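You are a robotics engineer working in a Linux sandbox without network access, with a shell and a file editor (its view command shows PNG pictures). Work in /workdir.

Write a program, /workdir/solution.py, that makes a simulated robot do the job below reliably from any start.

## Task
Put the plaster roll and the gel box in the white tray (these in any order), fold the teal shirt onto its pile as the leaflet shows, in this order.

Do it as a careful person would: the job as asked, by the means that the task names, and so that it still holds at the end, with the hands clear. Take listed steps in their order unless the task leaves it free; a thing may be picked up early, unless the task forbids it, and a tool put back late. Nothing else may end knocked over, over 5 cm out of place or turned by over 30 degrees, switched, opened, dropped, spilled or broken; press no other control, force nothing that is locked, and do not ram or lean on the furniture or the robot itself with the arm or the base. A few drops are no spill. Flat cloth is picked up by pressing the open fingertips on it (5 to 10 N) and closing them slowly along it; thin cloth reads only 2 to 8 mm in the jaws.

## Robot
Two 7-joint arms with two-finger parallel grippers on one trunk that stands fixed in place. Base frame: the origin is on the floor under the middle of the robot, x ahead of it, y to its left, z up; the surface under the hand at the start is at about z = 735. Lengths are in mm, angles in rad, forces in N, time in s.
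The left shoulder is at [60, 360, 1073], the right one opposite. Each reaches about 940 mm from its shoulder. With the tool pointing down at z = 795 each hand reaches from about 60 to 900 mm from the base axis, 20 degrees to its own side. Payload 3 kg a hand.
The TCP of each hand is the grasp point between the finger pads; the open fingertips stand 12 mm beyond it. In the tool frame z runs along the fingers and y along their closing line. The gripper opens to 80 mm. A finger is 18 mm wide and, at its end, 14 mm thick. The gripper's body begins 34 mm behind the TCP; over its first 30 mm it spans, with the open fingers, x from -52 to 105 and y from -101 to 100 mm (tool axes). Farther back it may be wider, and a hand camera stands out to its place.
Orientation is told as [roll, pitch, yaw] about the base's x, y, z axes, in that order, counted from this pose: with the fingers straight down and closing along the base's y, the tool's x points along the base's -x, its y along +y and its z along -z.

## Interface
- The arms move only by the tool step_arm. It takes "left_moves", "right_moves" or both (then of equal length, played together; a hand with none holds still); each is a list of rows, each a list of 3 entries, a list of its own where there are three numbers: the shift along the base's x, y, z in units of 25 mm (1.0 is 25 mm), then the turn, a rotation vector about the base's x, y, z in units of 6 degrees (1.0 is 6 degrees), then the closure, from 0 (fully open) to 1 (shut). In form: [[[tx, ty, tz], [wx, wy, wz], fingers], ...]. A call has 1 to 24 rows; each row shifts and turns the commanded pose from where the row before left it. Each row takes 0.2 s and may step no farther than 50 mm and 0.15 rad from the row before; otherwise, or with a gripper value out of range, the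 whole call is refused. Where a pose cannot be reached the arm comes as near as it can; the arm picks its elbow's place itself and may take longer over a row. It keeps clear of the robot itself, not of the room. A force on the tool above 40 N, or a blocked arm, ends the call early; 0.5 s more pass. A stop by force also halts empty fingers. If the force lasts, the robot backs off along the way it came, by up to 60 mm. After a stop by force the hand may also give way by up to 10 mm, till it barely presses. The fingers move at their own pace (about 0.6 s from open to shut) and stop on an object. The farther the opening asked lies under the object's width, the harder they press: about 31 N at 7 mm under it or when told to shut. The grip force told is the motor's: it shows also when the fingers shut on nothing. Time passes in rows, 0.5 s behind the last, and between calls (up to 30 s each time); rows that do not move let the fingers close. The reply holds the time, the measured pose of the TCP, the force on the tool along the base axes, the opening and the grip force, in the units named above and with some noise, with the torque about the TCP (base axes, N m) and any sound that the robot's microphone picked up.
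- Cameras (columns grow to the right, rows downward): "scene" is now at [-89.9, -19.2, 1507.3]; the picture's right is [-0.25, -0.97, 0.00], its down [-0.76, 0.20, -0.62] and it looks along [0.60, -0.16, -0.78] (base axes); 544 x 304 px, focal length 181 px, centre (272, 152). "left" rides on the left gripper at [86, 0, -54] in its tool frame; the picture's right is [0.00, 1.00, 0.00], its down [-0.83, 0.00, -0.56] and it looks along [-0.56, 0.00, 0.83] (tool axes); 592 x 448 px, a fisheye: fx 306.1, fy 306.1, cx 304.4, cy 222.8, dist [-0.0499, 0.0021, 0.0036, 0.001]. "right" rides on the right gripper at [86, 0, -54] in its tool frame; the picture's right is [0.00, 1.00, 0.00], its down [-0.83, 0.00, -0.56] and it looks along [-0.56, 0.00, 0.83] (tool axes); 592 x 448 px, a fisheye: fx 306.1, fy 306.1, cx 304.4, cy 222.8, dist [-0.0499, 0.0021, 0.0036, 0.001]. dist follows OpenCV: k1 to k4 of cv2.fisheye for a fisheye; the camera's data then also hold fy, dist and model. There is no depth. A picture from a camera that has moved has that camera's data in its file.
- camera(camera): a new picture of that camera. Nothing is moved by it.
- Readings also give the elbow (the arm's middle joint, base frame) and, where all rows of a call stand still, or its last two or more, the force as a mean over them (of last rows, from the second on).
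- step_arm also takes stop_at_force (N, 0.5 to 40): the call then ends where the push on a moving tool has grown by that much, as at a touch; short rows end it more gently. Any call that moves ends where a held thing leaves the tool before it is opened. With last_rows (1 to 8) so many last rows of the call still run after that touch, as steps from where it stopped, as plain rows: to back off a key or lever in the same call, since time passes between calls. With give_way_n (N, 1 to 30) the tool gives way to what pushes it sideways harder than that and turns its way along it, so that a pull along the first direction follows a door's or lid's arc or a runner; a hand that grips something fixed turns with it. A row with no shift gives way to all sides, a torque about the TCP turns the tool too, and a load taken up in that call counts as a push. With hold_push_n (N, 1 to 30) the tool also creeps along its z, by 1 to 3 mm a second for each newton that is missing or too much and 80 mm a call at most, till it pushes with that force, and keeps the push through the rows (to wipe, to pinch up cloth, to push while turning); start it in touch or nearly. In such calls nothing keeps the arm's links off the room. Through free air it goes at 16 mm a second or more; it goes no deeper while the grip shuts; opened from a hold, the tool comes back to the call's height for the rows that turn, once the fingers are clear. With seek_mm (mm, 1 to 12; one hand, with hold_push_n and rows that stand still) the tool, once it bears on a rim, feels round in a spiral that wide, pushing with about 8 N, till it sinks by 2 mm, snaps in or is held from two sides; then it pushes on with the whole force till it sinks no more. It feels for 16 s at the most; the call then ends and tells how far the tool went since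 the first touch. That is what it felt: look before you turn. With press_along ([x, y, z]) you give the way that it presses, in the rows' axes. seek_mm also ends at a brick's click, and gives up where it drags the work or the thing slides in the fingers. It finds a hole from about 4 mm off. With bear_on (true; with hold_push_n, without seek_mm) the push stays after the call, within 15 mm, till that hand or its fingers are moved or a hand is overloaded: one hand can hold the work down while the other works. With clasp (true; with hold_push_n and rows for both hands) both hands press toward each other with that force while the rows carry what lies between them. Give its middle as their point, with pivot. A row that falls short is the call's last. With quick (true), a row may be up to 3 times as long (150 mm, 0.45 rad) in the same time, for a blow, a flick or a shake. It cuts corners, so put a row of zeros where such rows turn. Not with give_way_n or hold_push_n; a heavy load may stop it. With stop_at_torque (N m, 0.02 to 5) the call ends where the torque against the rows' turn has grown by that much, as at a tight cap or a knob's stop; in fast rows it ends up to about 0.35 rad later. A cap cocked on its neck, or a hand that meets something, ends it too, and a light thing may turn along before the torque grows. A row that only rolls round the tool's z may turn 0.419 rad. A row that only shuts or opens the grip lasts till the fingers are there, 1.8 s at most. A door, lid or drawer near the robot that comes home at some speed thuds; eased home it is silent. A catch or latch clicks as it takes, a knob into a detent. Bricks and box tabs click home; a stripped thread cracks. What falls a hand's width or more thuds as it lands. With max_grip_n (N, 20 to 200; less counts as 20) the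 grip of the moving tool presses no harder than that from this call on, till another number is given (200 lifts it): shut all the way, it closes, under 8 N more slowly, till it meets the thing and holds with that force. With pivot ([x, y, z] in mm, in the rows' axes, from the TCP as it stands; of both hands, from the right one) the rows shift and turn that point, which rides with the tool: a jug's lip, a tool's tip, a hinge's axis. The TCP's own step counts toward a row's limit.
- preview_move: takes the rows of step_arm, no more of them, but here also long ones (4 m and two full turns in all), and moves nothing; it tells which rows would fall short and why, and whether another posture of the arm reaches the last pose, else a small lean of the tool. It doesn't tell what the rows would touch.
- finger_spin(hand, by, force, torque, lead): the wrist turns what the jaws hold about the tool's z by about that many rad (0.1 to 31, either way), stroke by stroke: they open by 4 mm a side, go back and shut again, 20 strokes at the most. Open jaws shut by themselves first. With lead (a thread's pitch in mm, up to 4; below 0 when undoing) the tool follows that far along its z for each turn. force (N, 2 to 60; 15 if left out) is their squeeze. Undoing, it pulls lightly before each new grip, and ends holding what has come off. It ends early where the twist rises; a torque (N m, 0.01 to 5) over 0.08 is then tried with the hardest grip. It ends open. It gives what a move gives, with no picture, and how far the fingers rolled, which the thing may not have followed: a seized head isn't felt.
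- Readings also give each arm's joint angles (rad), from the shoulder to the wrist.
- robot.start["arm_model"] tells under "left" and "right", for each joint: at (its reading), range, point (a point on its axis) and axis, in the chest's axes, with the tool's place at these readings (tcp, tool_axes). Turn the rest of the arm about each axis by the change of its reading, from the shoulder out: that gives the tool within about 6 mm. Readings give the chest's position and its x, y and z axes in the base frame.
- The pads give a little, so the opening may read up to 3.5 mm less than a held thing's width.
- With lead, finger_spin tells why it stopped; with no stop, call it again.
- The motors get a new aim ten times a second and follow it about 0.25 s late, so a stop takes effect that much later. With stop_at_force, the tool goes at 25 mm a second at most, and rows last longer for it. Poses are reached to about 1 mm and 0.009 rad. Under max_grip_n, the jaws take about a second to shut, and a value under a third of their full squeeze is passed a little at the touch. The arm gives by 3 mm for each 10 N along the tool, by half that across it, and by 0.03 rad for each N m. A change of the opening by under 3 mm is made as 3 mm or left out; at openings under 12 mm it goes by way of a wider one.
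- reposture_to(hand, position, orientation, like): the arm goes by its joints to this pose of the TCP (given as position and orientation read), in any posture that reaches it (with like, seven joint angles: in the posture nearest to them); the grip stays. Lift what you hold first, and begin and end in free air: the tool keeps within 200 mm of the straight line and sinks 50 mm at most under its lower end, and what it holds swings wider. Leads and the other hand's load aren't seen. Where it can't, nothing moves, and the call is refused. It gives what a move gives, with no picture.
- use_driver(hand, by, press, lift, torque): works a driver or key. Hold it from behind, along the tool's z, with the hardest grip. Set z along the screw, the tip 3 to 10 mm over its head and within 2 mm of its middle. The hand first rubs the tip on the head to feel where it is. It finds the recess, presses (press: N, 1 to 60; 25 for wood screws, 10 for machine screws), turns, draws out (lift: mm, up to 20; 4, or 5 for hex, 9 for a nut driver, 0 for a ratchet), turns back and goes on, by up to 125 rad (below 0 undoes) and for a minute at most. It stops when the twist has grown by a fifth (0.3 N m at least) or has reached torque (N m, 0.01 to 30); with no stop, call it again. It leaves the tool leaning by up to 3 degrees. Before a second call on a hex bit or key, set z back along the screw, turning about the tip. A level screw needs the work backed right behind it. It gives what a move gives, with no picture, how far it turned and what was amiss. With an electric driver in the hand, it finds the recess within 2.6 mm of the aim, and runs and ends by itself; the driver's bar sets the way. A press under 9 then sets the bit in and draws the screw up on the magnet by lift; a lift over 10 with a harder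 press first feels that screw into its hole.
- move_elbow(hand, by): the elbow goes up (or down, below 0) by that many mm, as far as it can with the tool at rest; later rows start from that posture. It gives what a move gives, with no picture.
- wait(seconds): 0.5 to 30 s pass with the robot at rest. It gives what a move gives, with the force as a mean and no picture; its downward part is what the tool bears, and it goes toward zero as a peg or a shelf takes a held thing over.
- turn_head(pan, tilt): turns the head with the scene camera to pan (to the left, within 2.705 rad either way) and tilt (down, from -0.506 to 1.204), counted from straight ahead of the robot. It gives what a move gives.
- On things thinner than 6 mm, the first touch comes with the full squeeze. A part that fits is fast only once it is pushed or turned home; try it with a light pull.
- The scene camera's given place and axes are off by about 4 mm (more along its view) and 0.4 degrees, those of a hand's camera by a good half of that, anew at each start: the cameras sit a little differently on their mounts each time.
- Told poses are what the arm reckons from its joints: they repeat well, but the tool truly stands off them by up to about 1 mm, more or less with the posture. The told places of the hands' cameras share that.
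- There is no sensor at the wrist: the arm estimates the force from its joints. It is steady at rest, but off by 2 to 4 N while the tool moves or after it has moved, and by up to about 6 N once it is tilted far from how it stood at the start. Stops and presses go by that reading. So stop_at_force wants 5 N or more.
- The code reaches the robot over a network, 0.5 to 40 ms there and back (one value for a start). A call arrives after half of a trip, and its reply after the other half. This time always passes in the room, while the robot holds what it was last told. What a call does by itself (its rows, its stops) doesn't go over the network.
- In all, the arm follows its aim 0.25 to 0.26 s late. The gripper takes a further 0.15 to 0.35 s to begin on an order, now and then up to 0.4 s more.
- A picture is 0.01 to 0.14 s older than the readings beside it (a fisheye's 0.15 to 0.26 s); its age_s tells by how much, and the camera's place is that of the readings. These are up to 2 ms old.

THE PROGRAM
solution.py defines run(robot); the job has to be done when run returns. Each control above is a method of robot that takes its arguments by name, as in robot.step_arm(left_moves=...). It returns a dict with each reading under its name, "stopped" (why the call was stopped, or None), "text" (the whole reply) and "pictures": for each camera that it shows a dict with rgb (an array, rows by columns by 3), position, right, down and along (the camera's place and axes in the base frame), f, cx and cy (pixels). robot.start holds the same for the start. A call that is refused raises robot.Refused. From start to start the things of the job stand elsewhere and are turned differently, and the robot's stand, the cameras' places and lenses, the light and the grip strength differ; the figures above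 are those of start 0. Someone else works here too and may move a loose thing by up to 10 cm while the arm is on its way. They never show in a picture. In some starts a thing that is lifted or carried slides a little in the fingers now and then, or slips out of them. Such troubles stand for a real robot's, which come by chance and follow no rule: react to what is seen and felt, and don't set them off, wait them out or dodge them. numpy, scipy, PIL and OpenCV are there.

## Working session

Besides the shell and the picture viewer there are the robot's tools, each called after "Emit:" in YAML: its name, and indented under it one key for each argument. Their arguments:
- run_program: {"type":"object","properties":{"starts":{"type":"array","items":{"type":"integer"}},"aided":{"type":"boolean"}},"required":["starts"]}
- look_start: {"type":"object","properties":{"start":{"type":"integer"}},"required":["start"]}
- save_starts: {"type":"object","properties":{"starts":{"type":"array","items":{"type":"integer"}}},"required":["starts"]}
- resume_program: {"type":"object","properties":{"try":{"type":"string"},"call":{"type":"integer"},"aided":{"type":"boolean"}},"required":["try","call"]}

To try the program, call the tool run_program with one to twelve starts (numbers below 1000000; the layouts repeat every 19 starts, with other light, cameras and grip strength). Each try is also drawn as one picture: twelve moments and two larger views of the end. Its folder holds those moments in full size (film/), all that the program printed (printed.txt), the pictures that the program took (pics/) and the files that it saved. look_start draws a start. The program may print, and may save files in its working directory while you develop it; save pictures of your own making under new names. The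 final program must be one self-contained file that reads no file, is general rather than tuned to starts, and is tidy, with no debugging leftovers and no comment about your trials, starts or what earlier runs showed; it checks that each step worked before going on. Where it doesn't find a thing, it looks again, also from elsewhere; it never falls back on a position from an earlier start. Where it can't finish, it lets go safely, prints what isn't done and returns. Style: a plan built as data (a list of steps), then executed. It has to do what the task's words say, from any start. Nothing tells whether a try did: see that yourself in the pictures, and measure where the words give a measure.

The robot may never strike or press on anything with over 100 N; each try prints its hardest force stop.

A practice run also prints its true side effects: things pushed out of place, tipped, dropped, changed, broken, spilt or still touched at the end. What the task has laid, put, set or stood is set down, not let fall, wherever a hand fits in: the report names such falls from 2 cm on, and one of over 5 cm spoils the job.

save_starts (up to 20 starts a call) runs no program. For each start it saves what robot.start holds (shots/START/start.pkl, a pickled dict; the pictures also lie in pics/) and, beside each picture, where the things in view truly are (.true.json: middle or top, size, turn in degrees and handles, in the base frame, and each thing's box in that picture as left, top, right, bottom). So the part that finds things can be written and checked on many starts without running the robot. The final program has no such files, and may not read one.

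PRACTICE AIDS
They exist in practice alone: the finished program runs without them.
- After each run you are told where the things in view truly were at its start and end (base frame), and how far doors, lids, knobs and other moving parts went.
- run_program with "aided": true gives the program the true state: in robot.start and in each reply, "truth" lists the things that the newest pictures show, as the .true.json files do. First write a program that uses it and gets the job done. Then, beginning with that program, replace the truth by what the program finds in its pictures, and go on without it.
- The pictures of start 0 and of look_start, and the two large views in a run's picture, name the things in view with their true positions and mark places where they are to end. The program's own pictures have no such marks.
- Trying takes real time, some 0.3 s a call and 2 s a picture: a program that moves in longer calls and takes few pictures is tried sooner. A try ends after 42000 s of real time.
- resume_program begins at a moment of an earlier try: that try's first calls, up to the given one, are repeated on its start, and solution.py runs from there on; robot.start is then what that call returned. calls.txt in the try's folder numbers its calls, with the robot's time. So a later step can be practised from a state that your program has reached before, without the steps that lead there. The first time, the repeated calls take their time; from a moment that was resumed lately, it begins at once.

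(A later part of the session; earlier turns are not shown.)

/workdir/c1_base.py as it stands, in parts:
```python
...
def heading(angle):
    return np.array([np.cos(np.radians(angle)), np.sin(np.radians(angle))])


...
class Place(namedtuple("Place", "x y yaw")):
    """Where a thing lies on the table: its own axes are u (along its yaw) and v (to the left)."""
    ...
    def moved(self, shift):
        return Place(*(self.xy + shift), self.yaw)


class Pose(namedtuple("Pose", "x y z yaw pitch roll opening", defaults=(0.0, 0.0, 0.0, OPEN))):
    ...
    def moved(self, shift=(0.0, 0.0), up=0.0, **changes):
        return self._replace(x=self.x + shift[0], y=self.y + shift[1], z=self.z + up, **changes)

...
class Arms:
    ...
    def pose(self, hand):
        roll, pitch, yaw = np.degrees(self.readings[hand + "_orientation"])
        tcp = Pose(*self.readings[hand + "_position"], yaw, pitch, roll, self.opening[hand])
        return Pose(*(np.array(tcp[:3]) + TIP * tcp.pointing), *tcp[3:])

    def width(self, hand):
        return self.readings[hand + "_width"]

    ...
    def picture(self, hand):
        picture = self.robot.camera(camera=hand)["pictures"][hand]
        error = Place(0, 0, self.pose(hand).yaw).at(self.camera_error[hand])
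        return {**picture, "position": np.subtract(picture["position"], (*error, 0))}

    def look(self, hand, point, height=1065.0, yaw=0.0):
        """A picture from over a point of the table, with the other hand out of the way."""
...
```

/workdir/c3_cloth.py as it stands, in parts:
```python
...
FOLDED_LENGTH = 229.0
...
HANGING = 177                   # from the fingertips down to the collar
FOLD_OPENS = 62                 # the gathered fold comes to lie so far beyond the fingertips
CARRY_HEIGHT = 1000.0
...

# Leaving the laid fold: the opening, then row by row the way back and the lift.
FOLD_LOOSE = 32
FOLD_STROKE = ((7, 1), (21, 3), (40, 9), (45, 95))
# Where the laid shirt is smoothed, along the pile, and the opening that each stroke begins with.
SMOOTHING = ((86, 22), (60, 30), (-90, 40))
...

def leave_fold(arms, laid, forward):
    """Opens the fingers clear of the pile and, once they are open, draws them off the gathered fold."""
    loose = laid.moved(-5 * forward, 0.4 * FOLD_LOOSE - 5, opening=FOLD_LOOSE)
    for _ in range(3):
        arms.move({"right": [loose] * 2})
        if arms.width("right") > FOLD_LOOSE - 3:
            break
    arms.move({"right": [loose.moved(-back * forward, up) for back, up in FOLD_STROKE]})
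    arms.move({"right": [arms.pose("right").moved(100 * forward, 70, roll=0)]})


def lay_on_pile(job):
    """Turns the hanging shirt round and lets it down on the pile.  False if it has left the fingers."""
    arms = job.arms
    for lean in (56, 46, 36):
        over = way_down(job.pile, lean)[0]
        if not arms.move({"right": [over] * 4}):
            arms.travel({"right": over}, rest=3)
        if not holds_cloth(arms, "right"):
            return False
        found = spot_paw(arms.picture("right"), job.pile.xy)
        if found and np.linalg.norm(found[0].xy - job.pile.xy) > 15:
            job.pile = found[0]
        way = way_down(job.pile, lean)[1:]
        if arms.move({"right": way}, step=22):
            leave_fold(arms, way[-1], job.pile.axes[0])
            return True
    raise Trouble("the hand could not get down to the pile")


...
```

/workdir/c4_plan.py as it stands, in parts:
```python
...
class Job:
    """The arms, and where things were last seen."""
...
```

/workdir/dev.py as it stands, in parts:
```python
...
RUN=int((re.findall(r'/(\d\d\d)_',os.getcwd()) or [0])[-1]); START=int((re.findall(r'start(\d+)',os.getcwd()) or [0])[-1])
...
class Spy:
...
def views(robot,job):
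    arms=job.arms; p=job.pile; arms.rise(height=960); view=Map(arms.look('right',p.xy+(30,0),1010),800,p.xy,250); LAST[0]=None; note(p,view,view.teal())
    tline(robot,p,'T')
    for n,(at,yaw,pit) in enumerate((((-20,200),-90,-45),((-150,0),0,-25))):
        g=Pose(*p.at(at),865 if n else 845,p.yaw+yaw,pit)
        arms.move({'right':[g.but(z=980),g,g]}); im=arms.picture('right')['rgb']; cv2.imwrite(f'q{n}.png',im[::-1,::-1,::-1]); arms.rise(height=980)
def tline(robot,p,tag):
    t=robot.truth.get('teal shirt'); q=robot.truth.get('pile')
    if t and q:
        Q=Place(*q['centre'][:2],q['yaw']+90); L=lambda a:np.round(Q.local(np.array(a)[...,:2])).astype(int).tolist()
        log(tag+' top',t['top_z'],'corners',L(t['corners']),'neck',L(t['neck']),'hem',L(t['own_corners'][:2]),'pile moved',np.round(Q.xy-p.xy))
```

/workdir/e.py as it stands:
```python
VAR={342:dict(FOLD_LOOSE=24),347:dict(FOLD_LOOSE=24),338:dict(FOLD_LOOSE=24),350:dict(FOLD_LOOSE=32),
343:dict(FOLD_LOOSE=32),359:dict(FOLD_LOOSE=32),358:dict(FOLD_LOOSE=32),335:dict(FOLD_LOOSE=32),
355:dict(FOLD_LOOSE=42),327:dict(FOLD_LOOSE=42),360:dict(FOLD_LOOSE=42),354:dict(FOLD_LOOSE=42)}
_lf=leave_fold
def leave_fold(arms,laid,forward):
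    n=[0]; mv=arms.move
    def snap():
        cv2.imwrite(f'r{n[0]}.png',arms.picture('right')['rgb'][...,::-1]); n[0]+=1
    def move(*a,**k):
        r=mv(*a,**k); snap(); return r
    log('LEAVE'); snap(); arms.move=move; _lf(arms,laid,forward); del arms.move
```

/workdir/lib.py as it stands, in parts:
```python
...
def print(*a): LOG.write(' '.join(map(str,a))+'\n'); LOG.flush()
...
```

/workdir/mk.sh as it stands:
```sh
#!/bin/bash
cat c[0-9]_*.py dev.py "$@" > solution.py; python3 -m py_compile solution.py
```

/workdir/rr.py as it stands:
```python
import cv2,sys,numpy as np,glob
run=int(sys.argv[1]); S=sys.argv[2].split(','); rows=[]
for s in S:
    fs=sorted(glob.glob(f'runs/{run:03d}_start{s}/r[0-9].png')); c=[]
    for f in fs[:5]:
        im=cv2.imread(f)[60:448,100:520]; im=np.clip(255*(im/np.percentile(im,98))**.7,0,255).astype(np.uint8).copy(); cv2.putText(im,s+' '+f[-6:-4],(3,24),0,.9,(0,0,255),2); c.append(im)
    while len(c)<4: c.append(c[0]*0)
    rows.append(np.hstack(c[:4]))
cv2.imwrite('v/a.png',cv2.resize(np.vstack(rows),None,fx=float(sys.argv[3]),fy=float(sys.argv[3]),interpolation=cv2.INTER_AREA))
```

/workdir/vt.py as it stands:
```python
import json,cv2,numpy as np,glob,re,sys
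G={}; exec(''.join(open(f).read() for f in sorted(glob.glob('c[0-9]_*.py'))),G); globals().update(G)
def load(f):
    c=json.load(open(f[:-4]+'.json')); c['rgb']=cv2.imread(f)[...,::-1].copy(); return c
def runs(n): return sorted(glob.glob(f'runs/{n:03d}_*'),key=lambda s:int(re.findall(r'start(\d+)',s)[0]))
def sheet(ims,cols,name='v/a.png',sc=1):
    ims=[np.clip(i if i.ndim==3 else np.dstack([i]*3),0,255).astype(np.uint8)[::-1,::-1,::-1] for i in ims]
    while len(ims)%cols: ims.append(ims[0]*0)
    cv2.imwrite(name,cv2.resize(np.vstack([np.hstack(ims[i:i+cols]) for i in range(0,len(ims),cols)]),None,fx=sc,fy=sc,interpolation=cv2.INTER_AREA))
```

View /workdir/v/a.png

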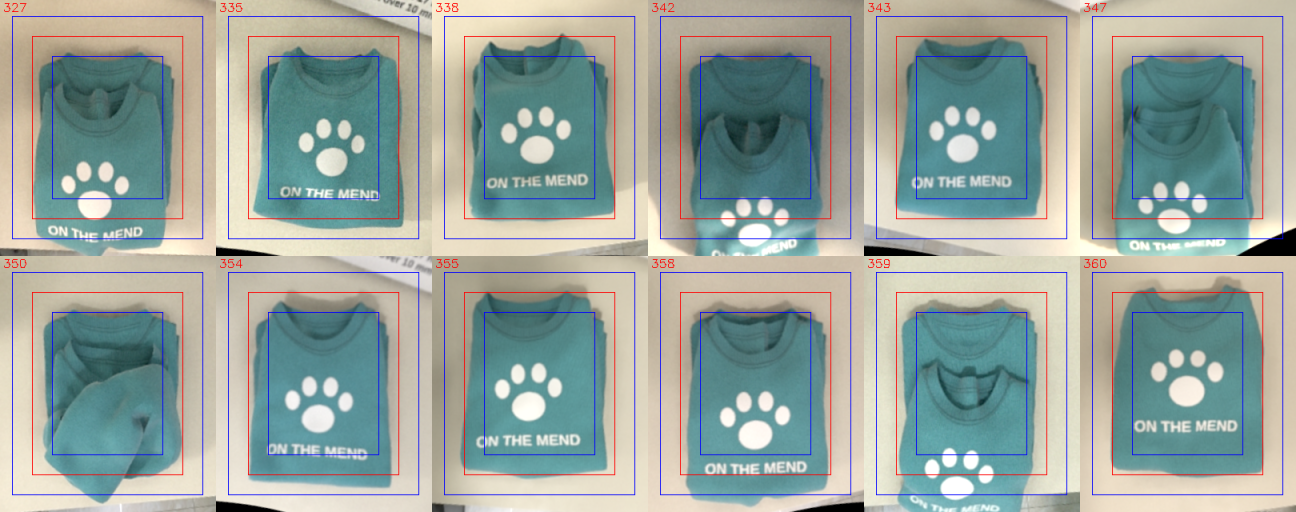

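```bash
cd /workdir && F=1 S=335,338,343,354,355,360 python3 top.py 26; cat clr.py | head -30
```

```text
from vt import *
def links(hand,p):
    S=np.array([60,360*SIDE[hand],1073.]); z=p.pointing; F=p.tcp-207*z; b=S-F; a=b-z*(b@z); W=F+88*a/np.linalg.norm(a)
    d=W-S; L=np.linalg.norm(d); e=d/L; x=(326.6**2-392.8**2+L*L)/2/L; h=np.sqrt(max(326.6**2-x*x,0)); up=np.array([0,0,1.])-e*e[2]; up/=np.linalg.norm(up)
    E=S+e*x+up*h; seg=lambda a,b:[a+(b-a)*t for t in np.linspace(0,1,12)]
    y=p.turn.apply([0,1,0]); xx=p.turn.apply([-1,0,0])
    return [(q,55) for q in seg(E,W)+seg(W,F)+seg(F-z*30,p.tcp-110*z)]+[(q,35) for q in seg(p.tcp-70*z-70*y,p.tcp-70*z+70*y)]+[(p.tcp-64*z+86*xx,25)]
def gap(l,r): return round(min(np.linalg.norm(a-b)-ra-rb for a,ra in links('left',l) for b,rb in links('right',r)))
if __name__=='__main__':
  print('s22 landing (met)',gap(Pose(750,-125,750,-31,-18),Pose(474,-65,750)),'s20 (blocked)',gap(Pose(705,-185,750,-31,-18),Pose(424,-120,750)))
  print('s23 landing ok',gap(Pose(712,-190,746,-31,-18),Pose(428,-115,746)),'s20 right pinch ok',gap(Pose(424,-309,738),Pose(702,-373,738,-31)),'hem ok',gap(Pose(666,-60,750,-90,-14),Pose(660,-202,750,90,-14)))
  for hem,yc in((450,-90),(450,-65),(400,-150),(400,-125),(350,-190)):
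    for pit in(0,-10,-18):
        print(hem,yc,pit,'landing',gap(leaned('left',Pose(hem+295,yc-30,750,-31)),Pose(hem+22,yc+20,750,0,pit)),'right pinch',gap(Pose(hem+22,yc-168,738,0,pit),Pose(hem+298,yc-235,738,-31)),'hover',gap(Pose(hem+22,yc-153,800,0,pit),Pose(hem+298,yc-220,800,-31)), 'cuff hand pitched +10',gap(Pose(hem+22,yc-168,738,0,pit),Pose(hem+298,yc-235,738,-31,-12)))
```

View /workdir/v/a.png

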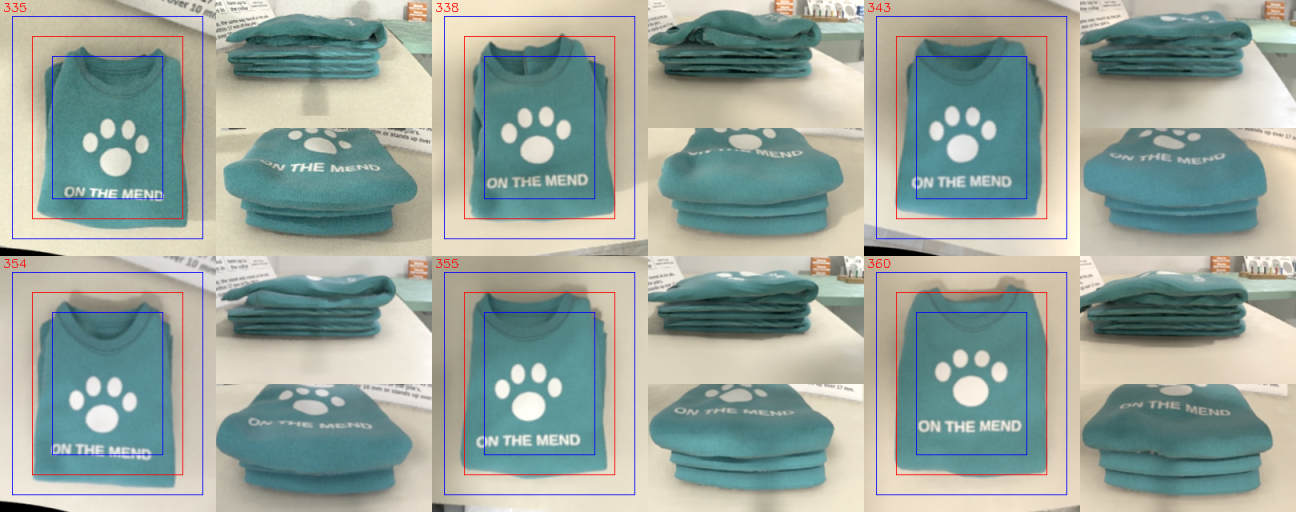

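```bash
cd /workdir && for s in 342 359 350 347 327 358; do t=$(grep -B1 LEAVE runs/026_start$s/log.txt | head -1 | awk '{print $2}'); echo $s $t $(grep " $t s step_arm" runs/026_start$s/calls.txt); done; cat > ry.py <<'E'
# resume just before the release; rows = (back, up, roll, opening) from the laid pose, one list a call
def run(robot):
    robot=Spy(robot); job=Job(robot); arms=job.arms; arms.opening['right']=0
    laid=arms.pose('right'); forward=heading(laid.yaw+90); n=0
    job.pile=Place(*(laid.xy+forward*(FOLDED_LENGTH/2-62)),laid.yaw+90)
    for part in WAYS[RUN]:
        arms.move({'right':[laid.moved(-b*forward,u,roll=r,opening=o) for b,u,r,o in part]})
        cv2.imwrite(f'r{n}.png',arms.picture('right')['rgb'][...,::-1]); n+=1
    arms.move({'right':[arms.pose('right').moved(100*forward,70,roll=0)]})
    cv2.imwrite(f'r{n}.png',arms.look('right',job.pile.xy+(30,0),1010)['rgb'][...,::-1]); tline(robot,job.pile,'T')
    print(open('log.txt').read().split('\n')[-2])
E
cat > ryv.py <<'E'
OP=lambda w:[(5,.4*w-5,56,w)]*2
WAYS={27:[OP(42),[(12,12,56,42),(26,14,56,42),(45,14,56,42)],[(70,14,56,42),(95,14,56,42),(100,110,56,42)]],
28:[OP(42),[(20,12,48,42),(35,12,40,42),(50,12,32,42)],[(65,12,24,42),(80,12,16,42),(100,14,8,42),(105,110,8,42)]],
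29:[OP(24),[(12,8,48,40),(24,14,40,56),(36,16,32,72),(50,16,24,76)],[(70,14,16,76),(95,14,8,76),(115,16,8,76),(120,110,8,76)]]}
E
./mk.sh ry.py ryv.py
```

```text
342 157.9 86 157.9 s step_arm
359 165.5 86 165.5 s step_arm
350 164.7 86 164.7 s step_arm
347 169.5 85 169.5 s step_arm
327 172.8 84 172.8 s step_arm
358 158.9 86 158.9 s step_arm
```

Emit:
resume_program:
  try: "026_start342"
  call: 86
  aided: true

```text
start 342: the program ran to its end; ended at 169 s after 9 calls; force stops 0; side effects: none; picture: runs/027_start342/film.png
truly, at the start (base frame, mm): plaster roll middle [738.0, 117.0, 747.0], turned 5.0 degrees; shirt tray top [575.0, 210.0, 739.0], turned -83.0 degrees; gel box middle [467.0, 51.0, 748.0], turned -35.0 degrees; teal shirt middle [661.0, -200.0, 737.0], its own corners (two of the hem, then the upper outer ends) [[429.0, -367.0, 737.0], [430.0, -34.0, 737.0], [776.0, 52.0, 738.0], [776.0, -453.0, 738.0]], the middle of its top edge [864.0, -200.0, 737.0], 100% lying open; white tray middle [575.0, 210.0, 750.0], turned -83.0 degrees; red tape gun middle [589.0, 404.0, 764.0], turned 10.0 degrees; brown carton right wall middle [555.0, 610.0, 739.0], turned to 2.0 degrees (shut 90.0, open 0.0); brown carton right bottom flap middle [473.0, 610.0, 739.0], turned to -0.0 degrees (shut 90.0, open 0.0); brown carton right top flap middle [638.0, 610.0, 739.0], turned to -0.0 degrees (shut 90.0, open 0.0); folded teal shirt middle [596.0, -560.0, 766.0], turned -97.0 degrees; brown carton back wall middle [555.0, 640.0, 746.0], turned to 178.0 degrees (shut 90.0, open 0.0); brown carton back bottom flap middle [469.0, 640.0, 746.0], turned to 0.0 degrees (shut 90.0, open 0.0); folded teal shirt middle [593.0, -574.0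, 745.0], turned -99.0 degrees; brown carton back top flap middle [641.0, 640.0, 746.0], turned to 0.0 degrees (shut 90.0, open 0.0)
truly, at the end (base frame, mm): plaster roll middle [611.0, 211.0, 751.0], turned 12.0 degrees; shirt tray top [575.0, 210.0, 739.0], turned -83.0 degrees; gel box middle [539.0, 201.0, 752.0], turned -83.0 degrees; teal shirt middle [454.0, -542.0, 767.0], its own corners (two of the hem, then the upper outer ends) [[533.0, -536.0, 795.0], [527.0, -581.0, 789.0], [478.0, -487.0, 785.0], [473.0, -590.0, 780.0]], the middle of its top edge [565.0, -563.0, 795.0], 24% lying open; folded teal shirt middle [596.0, -560.0, 766.0], turned -97.0 degrees; folded teal shirt middle [593.0, -574.0, 745.0], turned -99.0 degrees; red tape gun middle [589.0, 404.0, 764.0], turned 10.0 degrees; white tray middle [575.0, 210.0, 750.0], turned -83.0 degrees; leaflet middle [884.0, -737.0, 868.0], turned -101.0 degrees; brown carton right bottom flap middle [473.0, 610.0, 739.0], turned to -0.0 degrees (shut 90.0, open 0.0); brown carton right wall middle [555.0, 610.0, 739.0], turned to 2.0 degrees (shut 90.0, open 0.0); brown carton back bottom flap middle [469.0, 640.0, 746.0], turned to 0.0 degrees (shut 90.0, open 0.0); brown carton back wall middle [555.0, 640.0, 746.0], turned to 178.0 degrees (shut 90.0, open 0.0)
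truly, parts that move: brown carton right wall turns from 90 (shut) to 0 (open) degrees: 2 at the start, 2 to 2 on the way, 2 at the end; brown carton right bottom flap turns from 90 (shut) to 0 (open) degrees: -0 at the start, -0 to -0 on the way, -0 at the end; brown carton right top flap turns from 90 (shut) to 0 (open) degrees: -0 at the start, -0 to -0 on the way, -0 at the end; brown carton back wall turns from 90 (shut) to 0 (open) degrees: 178 at the start, 178 to 178 on the way, 178 at the end; brown carton back bottom flap turns from 90 (shut) to 0 (open) degrees: 0 at the start, 0 to 0 on the way, 0 at the end; brown carton back top flap turns from 90 (shut) to 0 (open) degrees: 0 at the start, 0 to 0 on the way, 0 at the end
T top 817.0 corners [[-24, 56], [-217, 93], [-227, -90], [-23, -60]] neck [-30, -7] hem [[-65, 16], [-66, -29]] pile moved [-2.0, -3.0]
```

Emit:
resume_program:
  try: "026_start342"
  call: 86
  aided: true

```text
start 342: the program ran to its end; ended at 167 s after 9 calls; force stops 0; side effects: none; picture: runs/028_start342/film.png
truly, at the start (base frame, mm): plaster roll middle [738.0, 117.0, 747.0], turned 5.0 degrees; shirt tray top [575.0, 210.0, 739.0], turned -83.0 degrees; gel box middle [467.0, 51.0, 748.0], turned -35.0 degrees; teal shirt middle [661.0, -200.0, 737.0], its own corners (two of the hem, then the upper outer ends) [[429.0, -367.0, 737.0], [430.0, -34.0, 737.0], [776.0, 52.0, 738.0], [776.0, -453.0, 738.0]], the middle of its top edge [864.0, -200.0, 737.0], 100% lying open; white tray middle [575.0, 210.0, 750.0], turned -83.0 degrees; red tape gun middle [589.0, 404.0, 764.0], turned 10.0 degrees; brown carton right wall middle [555.0, 610.0, 739.0], turned to 2.0 degrees (shut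 90.0, open 0.0); brown carton right bottom flap middle [473.0, 610.0, 739.0], turned to -0.0 degrees (shut 90.0, open 0.0); brown carton right top flap middle [638.0, 610.0, 739.0], turned to -0.0 degrees (shut 90.0, open 0.0); folded teal shirt middle [596.0, -560.0, 766.0], turned -97.0 degrees; brown carton back wall middle [555.0, 640.0, 746.0], turned to 178.0 degrees (shut 90.0, open 0.0); brown carton back bottom flap middle [469.0, 640.0, 746.0], turned to 0.0 degrees (shut 90.0, open 0.0); folded teal shirt middle [593.0, -574.0, 745.0], turned -99.0 degrees; brown carton back top flap middle [641.0, 640.0, 746.0], turned to 0.0 degrees (shut 90.0, open 0.0)
truly, at the end (base frame, mm): plaster roll middle [611.0, 211.0, 751.0], turned 12.0 degrees; shirt tray top [575.0, 210.0, 739.0], turned -83.0 degrees; gel box middle [539.0, 201.0, 752.0], turned -83.0 degrees; teal shirt middle [561.0, -554.0, 794.0], its own corners (two of the hem, then the upper outer ends) [[647.0, -547.0, 790.0], [648.0, -595.0, 789.0], [592.0, -502.0, 805.0], [589.0, -598.0, 789.0]], the middle of its top edge [688.0, -565.0, 787.0], 26% lying open; folded teal shirt middle [596.0, -560.0, 766.0], turned -97.0 degrees; folded teal shirt middle [593.0, -574.0, 745.0], turned -99.0 degrees; red tape gun middle [589.0, 404.0, 764.0], turned 10.0 degrees; white tray middle [575.0, 210.0, 750.0], turned -83.0 degrees; leaflet middle [884.0, -737.0, 868.0], turned -101.0 degrees; brown carton right bottom flap middle [473.0, 610.0, 739.0], turned to -0.0 degrees (shut 90.0, open 0.0); brown carton right wall middle [555.0, 610.0, 739.0], turned to 2.0 degrees (shut 90.0, open 0.0); brown carton back bottom flap middle [469.0, 640.0, 746.0], turned to 0.0 degrees (shut 90.0, open 0.0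); brown carton back wall middle [555.0, 640.0, 746.0], turned to 178.0 degrees (shut 90.0, open 0.0)
truly, parts that move: brown carton right wall turns from 90 (shut) to 0 (open) degrees: 2 at the start, 2 to 2 on the way, 2 at the end; brown carton right bottom flap turns from 90 (shut) to 0 (open) degrees: -0 at the start, -0 to -0 on the way, -0 at the end; brown carton right top flap turns from 90 (shut) to 0 (open) degrees: -0 at the start, -0 to -0 on the way, -0 at the end; brown carton back wall turns from 90 (shut) to 0 (open) degrees: 178 at the start, 178 to 178 on the way, 178 at the end; brown carton back bottom flap turns from 90 (shut) to 0 (open) degrees: 0 at the start, 0 to 0 on the way, 0 at the end; brown carton back top flap turns from 90 (shut) to 0 (open) degrees: 0 at the start, 0 to 0 on the way, 0 at the end
T top 822.0 corners [[109, 52], [-118, 92], [-127, -85], [87, -71]] neck [92, 6] hem [[49, 19], [56, -28]] pile moved [-2.0, -3.0]
```

Emit:
resume_program:
  try: "026_start342"
  call: 86
  aided: true

```text
start 342: the program ran to its end; ended at 167 s after 9 calls; force stops 0; side effects: none; picture: runs/029_start342/film.png
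truly, at the start (base frame, mm): plaster roll middle [738.0, 117.0, 747.0], turned 5.0 degrees; shirt tray top [575.0, 210.0, 739.0], turned -83.0 degrees; gel box middle [467.0, 51.0, 748.0], turned -35.0 degrees; teal shirt middle [661.0, -200.0, 737.0], its own corners (two of the hem, then the upper outer ends) [[429.0, -367.0, 737.0], [430.0, -34.0, 737.0], [776.0, 52.0, 738.0], [776.0, -453.0, 738.0]], the middle of its top edge [864.0, -200.0, 737.0], 100% lying open; white tray middle [575.0, 210.0, 750.0], turned -83.0 degrees; red tape gun middle [589.0, 404.0, 764.0], turned 10.0 degrees; brown carton right wall middle [555.0, 610.0, 739.0], turned to 2.0 degrees (shut 90.0, open 0.0); brown carton right bottom flap middle [473.0, 610.0, 739.0], turned to -0.0 degrees (shut 90.0, open 0.0); brown carton right top flap middle [638.0, 610.0, 739.0], turned to -0.0 degrees (shut 90.0, open 0.0); folded teal shirt middle [596.0, -560.0, 766.0], turned -97.0 degrees; brown carton back wall middle [555.0, 640.0, 746.0], turned to 178.0 degrees (shut 90.0, open 0.0); brown carton back bottom flap middle [469.0, 640.0, 746.0], turned to 0.0 degrees (shut 90.0, open 0.0); folded teal shirt middle [593.0, -574.0, 745.0], turned -99.0 degrees; brown carton back top flap middle [641.0, 640.0, 746.0], turned to 0.0 degrees (shut 90.0, open 0.0)
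truly, at the end (base frame, mm): plaster roll middle [611.0, 211.0, 751.0], turned 12.0 degrees; shirt tray top [575.0, 210.0, 739.0], turned -83.0 degrees; gel box middle [539.0, 201.0, 752.0], turned -83.0 degrees; teal shirt middle [580.0, -557.0, 794.0], its own corners (two of the hem, then the upper outer ends) [[663.0, -553.0, 791.0], [665.0, -600.0, 791.0], [611.0, -506.0, 809.0], [606.0, -604.0, 790.0]], the middle of its top edge [705.0, -570.0, 787.0], 25% lying open; folded teal shirt middle [596.0, -560.0, 766.0], turned -97.0 degrees; folded teal shirt middle [593.0, -574.0, 745.0], turned -99.0 degrees; red tape gun middle [589.0, 404.0, 764.0], turned 10.0 degrees; white tray middle [575.0, 210.0, 750.0], turned -83.0 degrees; leaflet middle [884.0, -737.0, 868.0], turned -101.0 degrees; brown carton right bottom flap middle [473.0, 610.0, 739.0], turned to -0.0 degrees (shut 90.0, open 0.0); brown carton right wall middle [555.0, 610.0, 739.0], turned to 2.0 degrees (shut 90.0, open 0.0); brown carton back bottom flap middle [469.0, 640.0, 746.0], turned to 0.0 degrees (shut 90.0, open 0.0); brown carton back wall middle [555.0, 640.0, 746.0], turned to 178.0 degrees (shut 90.0, open 0.0)
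truly, parts that move: brown carton right wall turns from 90 (shut) to 0 (open) degrees: 2 at the start, 2 to 2 on the way, 2 at the end; brown carton right bottom flap turns from 90 (shut) to 0 (open) degrees: -0 at the start, -0 to -0 on the way, -0 at the end; brown carton right top flap turns from 90 (shut) to 0 (open) degrees: -0 at the start, -0 to -0 on the way, -0 at the end; brown carton back wall turns from 90 (shut) to 0 (open) degrees: 178 at the start, 178 to 178 on the way, 178 at the end; brown carton back bottom flap turns from 90 (shut) to 0 (open) degrees: 0 at the start, 0 to 0 on the way, 0 at the end; brown carton back top flap turns from 90 (shut) to 0 (open) degrees: 0 at the start, 0 to 0 on the way, 0 at the end
T top 824.0 corners [[117, 58], [-90, 94], [-104, -87], [104, -73]] neck [109, 3] hem [[66, 15], [73, -31]] pile moved [-2.0, -3.0]
```

```bash
cd /workdir; cat > rr.py <<'E'
# rr.py RUNS STARTS scale
import cv2,sys,numpy as np,glob
rows=[]
for run in sys.argv[1].split(','):
  for s in sys.argv[2].split(','):
    fs=sorted(glob.glob(f'runs/{int(run):03d}_start{s}/r[0-9].png')); c=[]
    if not fs: continue
    for f in fs[-4:]:
        im=cv2.imread(f)[60:448,100:520]; im=np.clip(255*(im/np.percentile(im,98))**.7,0,255).astype(np.uint8).copy(); cv2.putText(im,run+' '+s+' '+f[-6:-4],(3,24),0,.9,(0,0,255),2); c.append(im)
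    while len(c)<4: c.append(c[0]*0)
    rows.append(np.hstack(c[:4]))
cv2.imwrite('v/a.png',cv2.resize(np.vstack(rows),None,fx=float(sys.argv[3]),fy=float(sys.argv[3]),interpolation=cv2.INTER_AREA))
E
python3 rr.py 27,28,29 342 .65
```

```text
(no output)
```

View /workdir/v/a.png

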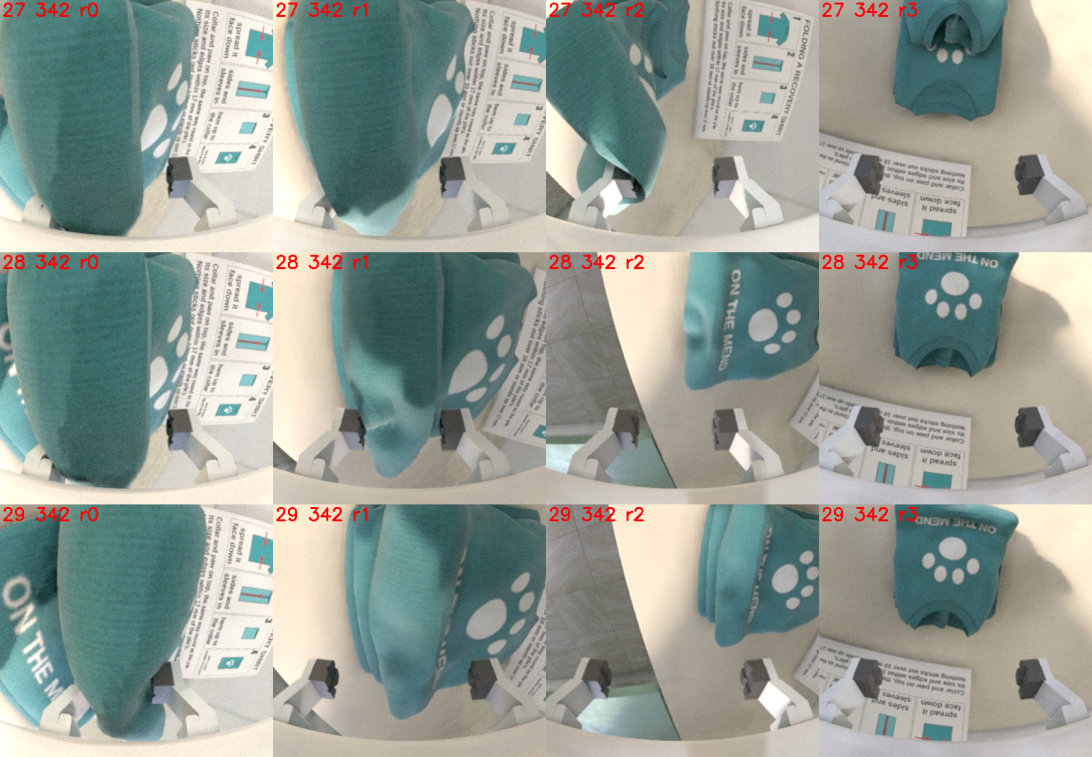

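```bash
cd /workdir && cat > ry.py <<'E'
# resume just before the release; rows = (back, up, roll, opening) from the laid pose, one list a call
def run(robot):
    robot=Spy(robot); job=Job(robot); arms=job.arms; arms.opening['right']=0; global SMOOTHING
    laid=arms.pose('right'); forward=heading(laid.yaw+90); n=0
    job.pile=Place(*(laid.xy+forward*(FOLDED_LENGTH/2-62)),laid.yaw+90)
    for part in WAYS[RUN]:
        arms.move({'right':[laid.moved(-b*forward,u,roll=r,opening=o) for b,u,r,o in part]})
    arms.move({'right':[arms.pose('right').moved(100*forward,70,roll=0)]})
    def top(): 
        nonlocal n
        cv2.imwrite(f'r{n}.png',arms.look('right',job.pile.xy+(30,0),1010)['rgb'][...,::-1]); tline(robot,job.pile,'T'); n+=1
    top()
    for f in AFTER.get(RUN,[smooth]):
        f(job); top()
    views(robot,job); json.dump(robot.truth,open('truth.json','w'))
    for l in [l for l in open('log.txt') if l.startswith('T')][:-1]: print(l.replace(',','').replace('corners','').strip())
E
cat > ryv.py <<'E'
OP=lambda w:[(5,.4*w-5,56,w)]*2
A=[(12,8,48,40),(24,14,40,56),(36,16,32,72),(50,16,24,76)]
WAYS={30:[OP(24),A+[(70,14,16,76),(95,14,8,76),(115,16,8,76),(120,110,8,76)]],
31:[OP(24),A+[(62,10,16,76),(76,7,8,76),(92,6,0,76),(108,6,0,76),(124,8,0,76),(126,110,0,76)]],
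32:[OP(24),[(14,8,48,36),(28,10,40,48),(42,10,32,56),(56,8,24,60),(70,7,16,60),(84,7,8,60),(100,7,0,60),(116,8,0,60),(118,110,0,60)]]}
AFTER={}
E
./mk.sh ry.py ryv.py
```

```text
(no output)
```

Emit:
resume_program:
  try: "026_start342"
  call: 86
  aided: true

```text
start 342: the program ran to its end; ended at 210 s after 27 calls; force stops 0; side effects: none; picture: runs/030_start342/film.png
truly, at the start (base frame, mm): plaster roll middle [738.0, 117.0, 747.0], turned 5.0 degrees; shirt tray top [575.0, 210.0, 739.0], turned -83.0 degrees; gel box middle [467.0, 51.0, 748.0], turned -35.0 degrees; teal shirt middle [661.0, -200.0, 737.0], its own corners (two of the hem, then the upper outer ends) [[429.0, -367.0, 737.0], [430.0, -34.0, 737.0], [776.0, 52.0, 738.0], [776.0, -453.0, 738.0]], the middle of its top edge [864.0, -200.0, 737.0], 100% lying open; white tray middle [575.0, 210.0, 750.0], turned -83.0 degrees; red tape gun middle [589.0, 404.0, 764.0], turned 10.0 degrees; brown carton right wall middle [555.0, 610.0, 739.0], turned to 2.0 degrees (shut 90.0, open 0.0); brown carton right bottom flap middle [473.0, 610.0, 739.0], turned to -0.0 degrees (shut 90.0, open 0.0); brown carton right top flap middle [638.0, 610.0, 739.0], turned to -0.0 degrees (shut 90.0, open 0.0); folded teal shirt middle [596.0, -560.0, 766.0], turned -97.0 degrees; brown carton back wall middle [555.0, 640.0, 746.0], turned to 178.0 degrees (shut 90.0, open 0.0); brown carton back bottom flap middle [469.0, 640.0, 746.0], turned to 0.0 degrees (shut 90.0, open 0.0); folded teal shirt middle [593.0, -574.0, 745.0], turned -99.0 degrees; brown carton back top flap middle [641.0, 640.0, 746.0], turned to 0.0 degrees (shut 90.0, open 0.0)
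truly, at the end (base frame, mm): plaster roll middle [611.0, 211.0, 751.0], turned 12.0 degrees; shirt tray top [575.0, 210.0, 739.0], turned -83.0 degrees; gel box middle [539.0, 201.0, 752.0], turned -83.0 degrees; teal shirt middle [579.0, -558.0, 792.0], its own corners (two of the hem, then the upper outer ends) [[664.0, -552.0, 787.0], [665.0, -603.0, 785.0], [611.0, -506.0, 808.0], [605.0, -604.0, 789.0]], the middle of its top edge [704.0, -573.0, 786.0], 26% lying open; folded teal shirt middle [596.0, -560.0, 766.0], turned -97.0 degrees; folded teal shirt middle [593.0, -574.0, 745.0], turned -99.0 degrees; red tape gun middle [589.0, 404.0, 764.0], turned 10.0 degrees; white tray middle [575.0, 210.0, 750.0], turned -83.0 degrees; brown carton right bottom flap middle [473.0, 610.0, 739.0], turned to -0.0 degrees (shut 90.0, open 0.0); brown carton right wall middle [555.0, 610.0, 739.0], turned to 2.0 degrees (shut 90.0, open 0.0); brown carton back bottom flap middle [469.0, 640.0, 746.0], turned to 0.0 degrees (shut 90.0, open 0.0); brown carton back wall middle [555.0, 640.0, 746.0], turned to 178.0 degrees (shut 90.0, open 0.0)
truly, parts that move: brown carton right wall turns from 90 (shut) to 0 (open) degrees: 2 at the start, 2 to 2 on the way, 2 at the end; brown carton right bottom flap turns from 90 (shut) to 0 (open) degrees: -0 at the start, -0 to -0 on the way, -0 at the end; brown carton right top flap turns from 90 (shut) to 0 (open) degrees: -0 at the start, -0 to -0 on the way, -0 at the end; brown carton back wall turns from 90 (shut) to 0 (open) degrees: 178 at the start, 178 to 178 on the way, 178 at the end; brown carton back bottom flap turns from 90 (shut) to 0 (open) degrees: 0 at the start, 0 to 0 on the way, 0 at the end; brown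 carton back top flap turns from 90 (shut) to 0 (open) degrees: 0 at the start, 0 to 0 on the way, 0 at the end
T top 824.0  [[117 58] [-90 94] [-104 -87] [103 -73]] neck [109 3] hem [[66 15] [73 -31]] pile moved [-2.0 -3.0]
T top 816.0  [[126 47] [-96 96] [-111 -88] [104 -79]] neck [109 0] hem [[67 16] [74 -34]] pile moved [-2.0 -3.0]
```

Emit:
resume_program:
  try: "026_start342"
  call: 86
  aided: true

```text
start 342: the program ran to its end; ended at 205 s after 27 calls; force stops 0; side effects: none; picture: runs/031_start342/film.png
truly, at the start (base frame, mm): plaster roll middle [738.0, 117.0, 747.0], turned 5.0 degrees; shirt tray top [575.0, 210.0, 739.0], turned -83.0 degrees; gel box middle [467.0, 51.0, 748.0], turned -35.0 degrees; teal shirt middle [661.0, -200.0, 737.0], its own corners (two of the hem, then the upper outer ends) [[429.0, -367.0, 737.0], [430.0, -34.0, 737.0], [776.0, 52.0, 738.0], [776.0, -453.0, 738.0]], the middle of its top edge [864.0, -200.0, 737.0], 100% lying open; white tray middle [575.0, 210.0, 750.0], turned -83.0 degrees; red tape gun middle [589.0, 404.0, 764.0], turned 10.0 degrees; brown carton right wall middle [555.0, 610.0, 739.0], turned to 2.0 degrees (shut 90.0, open 0.0); brown carton right bottom flap middle [473.0, 610.0, 739.0], turned to -0.0 degrees (shut 90.0, open 0.0); brown carton right top flap middle [638.0, 610.0, 739.0], turned to -0.0 degrees (shut 90.0, open 0.0); folded teal shirt middle [596.0, -560.0, 766.0], turned -97.0 degrees; brown carton back wall middle [555.0, 640.0, 746.0], turned to 178.0 degrees (shut 90.0, open 0.0); brown carton back bottom flap middle [469.0, 640.0, 746.0], turned to 0.0 degrees (shut 90.0, open 0.0); folded teal shirt middle [593.0, -574.0,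 745.0], turned -99.0 degrees; brown carton back top flap middle [641.0, 640.0, 746.0], turned to 0.0 degrees (shut 90.0, open 0.0)
truly, at the end (base frame, mm): plaster roll middle [611.0, 211.0, 751.0], turned 12.0 degrees; shirt tray top [575.0, 210.0, 739.0], turned -83.0 degrees; gel box middle [539.0, 201.0, 752.0], turned -83.0 degrees; teal shirt middle [578.0, -558.0, 791.0], its own corners (two of the hem, then the upper outer ends) [[663.0, -551.0, 786.0], [664.0, -604.0, 784.0], [610.0, -505.0, 809.0], [605.0, -605.0, 789.0]], the middle of its top edge [704.0, -573.0, 784.0], 27% lying open; folded teal shirt middle [596.0, -560.0, 766.0], turned -97.0 degrees; folded teal shirt middle [593.0, -574.0, 745.0], turned -99.0 degrees; red tape gun middle [589.0, 404.0, 764.0], turned 10.0 degrees; white tray middle [575.0, 210.0, 750.0], turned -83.0 degrees; brown carton right bottom flap middle [473.0, 610.0, 739.0], turned to -0.0 degrees (shut 90.0, open 0.0); brown carton right wall middle [555.0, 610.0, 739.0], turned to 2.0 degrees (shut 90.0, open 0.0); brown carton back bottom flap middle [469.0, 640.0, 746.0], turned to 0.0 degrees (shut 90.0, open 0.0); brown carton back wall middle [555.0, 640.0, 746.0], turned to 178.0 degrees (shut 90.0, open 0.0)
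truly, parts that move: brown carton right wall turns from 90 (shut) to 0 (open) degrees: 2 at the start, 2 to 2 on the way, 2 at the end; brown carton right bottom flap turns from 90 (shut) to 0 (open) degrees: -0 at the start, -0 to -0 on the way, -0 at the end; brown carton right top flap turns from 90 (shut) to 0 (open) degrees: -0 at the start, -0 to -0 on the way, -0 at the end; brown carton back wall turns from 90 (shut) to 0 (open) degrees: 178 at the start, 178 to 178 on the way, 178 at the end; brown carton back bottom flap turns from 90 (shut) to 0 (open) degrees: 0 at the start, 0 to 0 on the way, 0 at the end; brown carton back top flap turns from 90 (shut) to 0 (open) degrees: 0 at the start, 0 to 0 on the way, 0 at the end
T top 820.0  [[117 58] [-94 95] [-107 -89] [103 -73]] neck [109 3] hem [[66 15] [73 -31]] pile moved [-2.0 -3.0]
T top 815.0  [[125 49] [-98 96] [-110 -90] [105 -80]] neck [109 0] hem [[65 17] [73 -35]] pile moved [-2.0 -3.0]
```

Emit:
resume_program:
  try: "026_start342"
  call: 86
  aided: true

```text
start 342: the program ran to its end; ended at 207 s after 27 calls; force stops 0; side effects: none; picture: runs/032_start342/film.png
truly, at the start (base frame, mm): plaster roll middle [738.0, 117.0, 747.0], turned 5.0 degrees; shirt tray top [575.0, 210.0, 739.0], turned -83.0 degrees; gel box middle [467.0, 51.0, 748.0], turned -35.0 degrees; teal shirt middle [661.0, -200.0, 737.0], its own corners (two of the hem, then the upper outer ends) [[429.0, -367.0, 737.0], [430.0, -34.0, 737.0], [776.0, 52.0, 738.0], [776.0, -453.0, 738.0]], the middle of its top edge [864.0, -200.0, 737.0], 100% lying open; white tray middle [575.0, 210.0, 750.0], turned -83.0 degrees; red tape gun middle [589.0, 404.0, 764.0], turned 10.0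 degrees; brown carton right wall middle [555.0, 610.0, 739.0], turned to 2.0 degrees (shut 90.0, open 0.0); brown carton right bottom flap middle [473.0, 610.0, 739.0], turned to -0.0 degrees (shut 90.0, open 0.0); brown carton right top flap middle [638.0, 610.0, 739.0], turned to -0.0 degrees (shut 90.0, open 0.0); folded teal shirt middle [596.0, -560.0, 766.0], turned -97.0 degrees; brown carton back wall middle [555.0, 640.0, 746.0], turned to 178.0 degrees (shut 90.0, open 0.0); brown carton back bottom flap middle [469.0, 640.0, 746.0], turned to 0.0 degrees (shut 90.0, open 0.0); folded teal shirt middle [593.0, -574.0, 745.0], turned -99.0 degrees; brown carton back top flap middle [641.0, 640.0, 746.0], turned to 0.0 degrees (shut 90.0, open 0.0)
truly, at the end (base frame, mm): plaster roll middle [611.0, 211.0, 751.0], turned 12.0 degrees; shirt tray top [575.0, 210.0, 739.0], turned -83.0 degrees; gel box middle [539.0, 201.0, 752.0], turned -83.0 degrees; teal shirt middle [579.0, -556.0, 791.0], its own corners (two of the hem, then the upper outer ends) [[664.0, -549.0, 785.0], [663.0, -603.0, 781.0], [611.0, -504.0, 808.0], [605.0, -604.0, 789.0]], the middle of its top edge [702.0, -572.0, 779.0], 27% lying open; folded teal shirt middle [596.0, -560.0, 766.0], turned -97.0 degrees; folded teal shirt middle [593.0, -574.0, 745.0], turned -99.0 degrees; red tape gun middle [589.0, 404.0, 764.0], turned 10.0 degrees; white tray middle [575.0, 210.0, 750.0], turned -83.0 degrees; brown carton right bottom flap middle [473.0, 610.0, 739.0], turned to -0.0 degrees (shut 90.0, open 0.0); brown carton right wall middle [555.0, 610.0, 739.0], turned to 2.0 degrees (shut 90.0, open 0.0); brown carton back bottom flap middle [469.0, 640.0, 746.0], turned to 0.0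 degrees (shut 90.0, open 0.0); brown carton back wall middle [555.0, 640.0, 746.0], turned to 178.0 degrees (shut 90.0, open 0.0)
truly, parts that move: brown carton right wall turns from 90 (shut) to 0 (open) degrees: 2 at the start, 2 to 2 on the way, 2 at the end; brown carton right bottom flap turns from 90 (shut) to 0 (open) degrees: -0 at the start, -0 to -0 on the way, -0 at the end; brown carton right top flap turns from 90 (shut) to 0 (open) degrees: -0 at the start, -0 to -0 on the way, -0 at the end; brown carton back wall turns from 90 (shut) to 0 (open) degrees: 178 at the start, 178 to 178 on the way, 178 at the end; brown carton back bottom flap turns from 90 (shut) to 0 (open) degrees: 0 at the start, 0 to 0 on the way, 0 at the end; brown carton back top flap turns from 90 (shut) to 0 (open) degrees: 0 at the start, 0 to 0 on the way, 0 at the end
T top 821.0  [[117 58] [-92 95] [-106 -89] [103 -73]] neck [109 3] hem [[66 15] [73 -31]] pile moved [-2.0 -3.0]
T top 815.0  [[110 67] [-97 96] [-110 -89] [104 -79]] neck [107 1] hem [[66 19] [72 -35]] pile moved [-2.0 -3.0]
```

```bash
cd /workdir && python3 - <<'E'
s=open('c3_cloth.py').read()
a=s.index('# Leaving the laid fold:'); b=s.index('# Where the laid shirt is smoothed')
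s=s[:a]+'''# Leaving the laid fold, row by row: the way back, the lift and the lean.
FOLD_RELEASE = ((12, 8, 48), (24, 14, 40), (36, 16, 32), (50, 16, 24), (62, 10, 16), (76, 7, 8),
                (92, 6, 0), (108, 6, 0), (124, 8, 0), (126, 100, 0), (30, 180, 0))
'''+s[b:]
a=s.index('def leave_fold'); b=s.index('def lay_on_pile')
s=s[:a]+'''def leave_fold(arms, laid, forward):
    """Opens the hand and turns it upright, so that the fold drops off the lower finger, then strokes it flat."""
    for _ in range(3):
        arms.move({"right": [laid.moved(-5 * forward, 5, opening=24)] * 2})
        if arms.width("right") > 20:
            break
    arms.move({"right": [laid.moved(-back * forward, up, roll=min(lean, laid.roll), opening=76)
                         for back, up, lean in FOLD_RELEASE]})


'''+s[b:]
s=s.replace('FOLD_OPENS = 62 ','FOLD_OPENS = 57 ')
open('c3_cloth.py','w').write(s)
open('e.py','w').write('VAR={}\n')
E
./mk.sh e.py; python3 mock.py 0 5 8 17 2>&1 | tail -12
```

```text
0 176s 7 29 [[-16, 95], [0, -15], [-80, 0]] {0: 78, 1: 41, 2: 50, 3: 110} 
5 177s 7 29 [[-20, 130], [0, -15], [-110, 0]] {0: 66, 1: 31, 2: 18, 3: 109} 
8 174s 7 29 [[-14, 85], [0, -15], [-70, 0]] {0: 69, 1: 46, 2: 60, 3: 109} 
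17 175s 7 29 [[-20, 130], [0, -15], [-60, 0]] {0: 63, 1: 47, 2: 61, 3: 109} 
```

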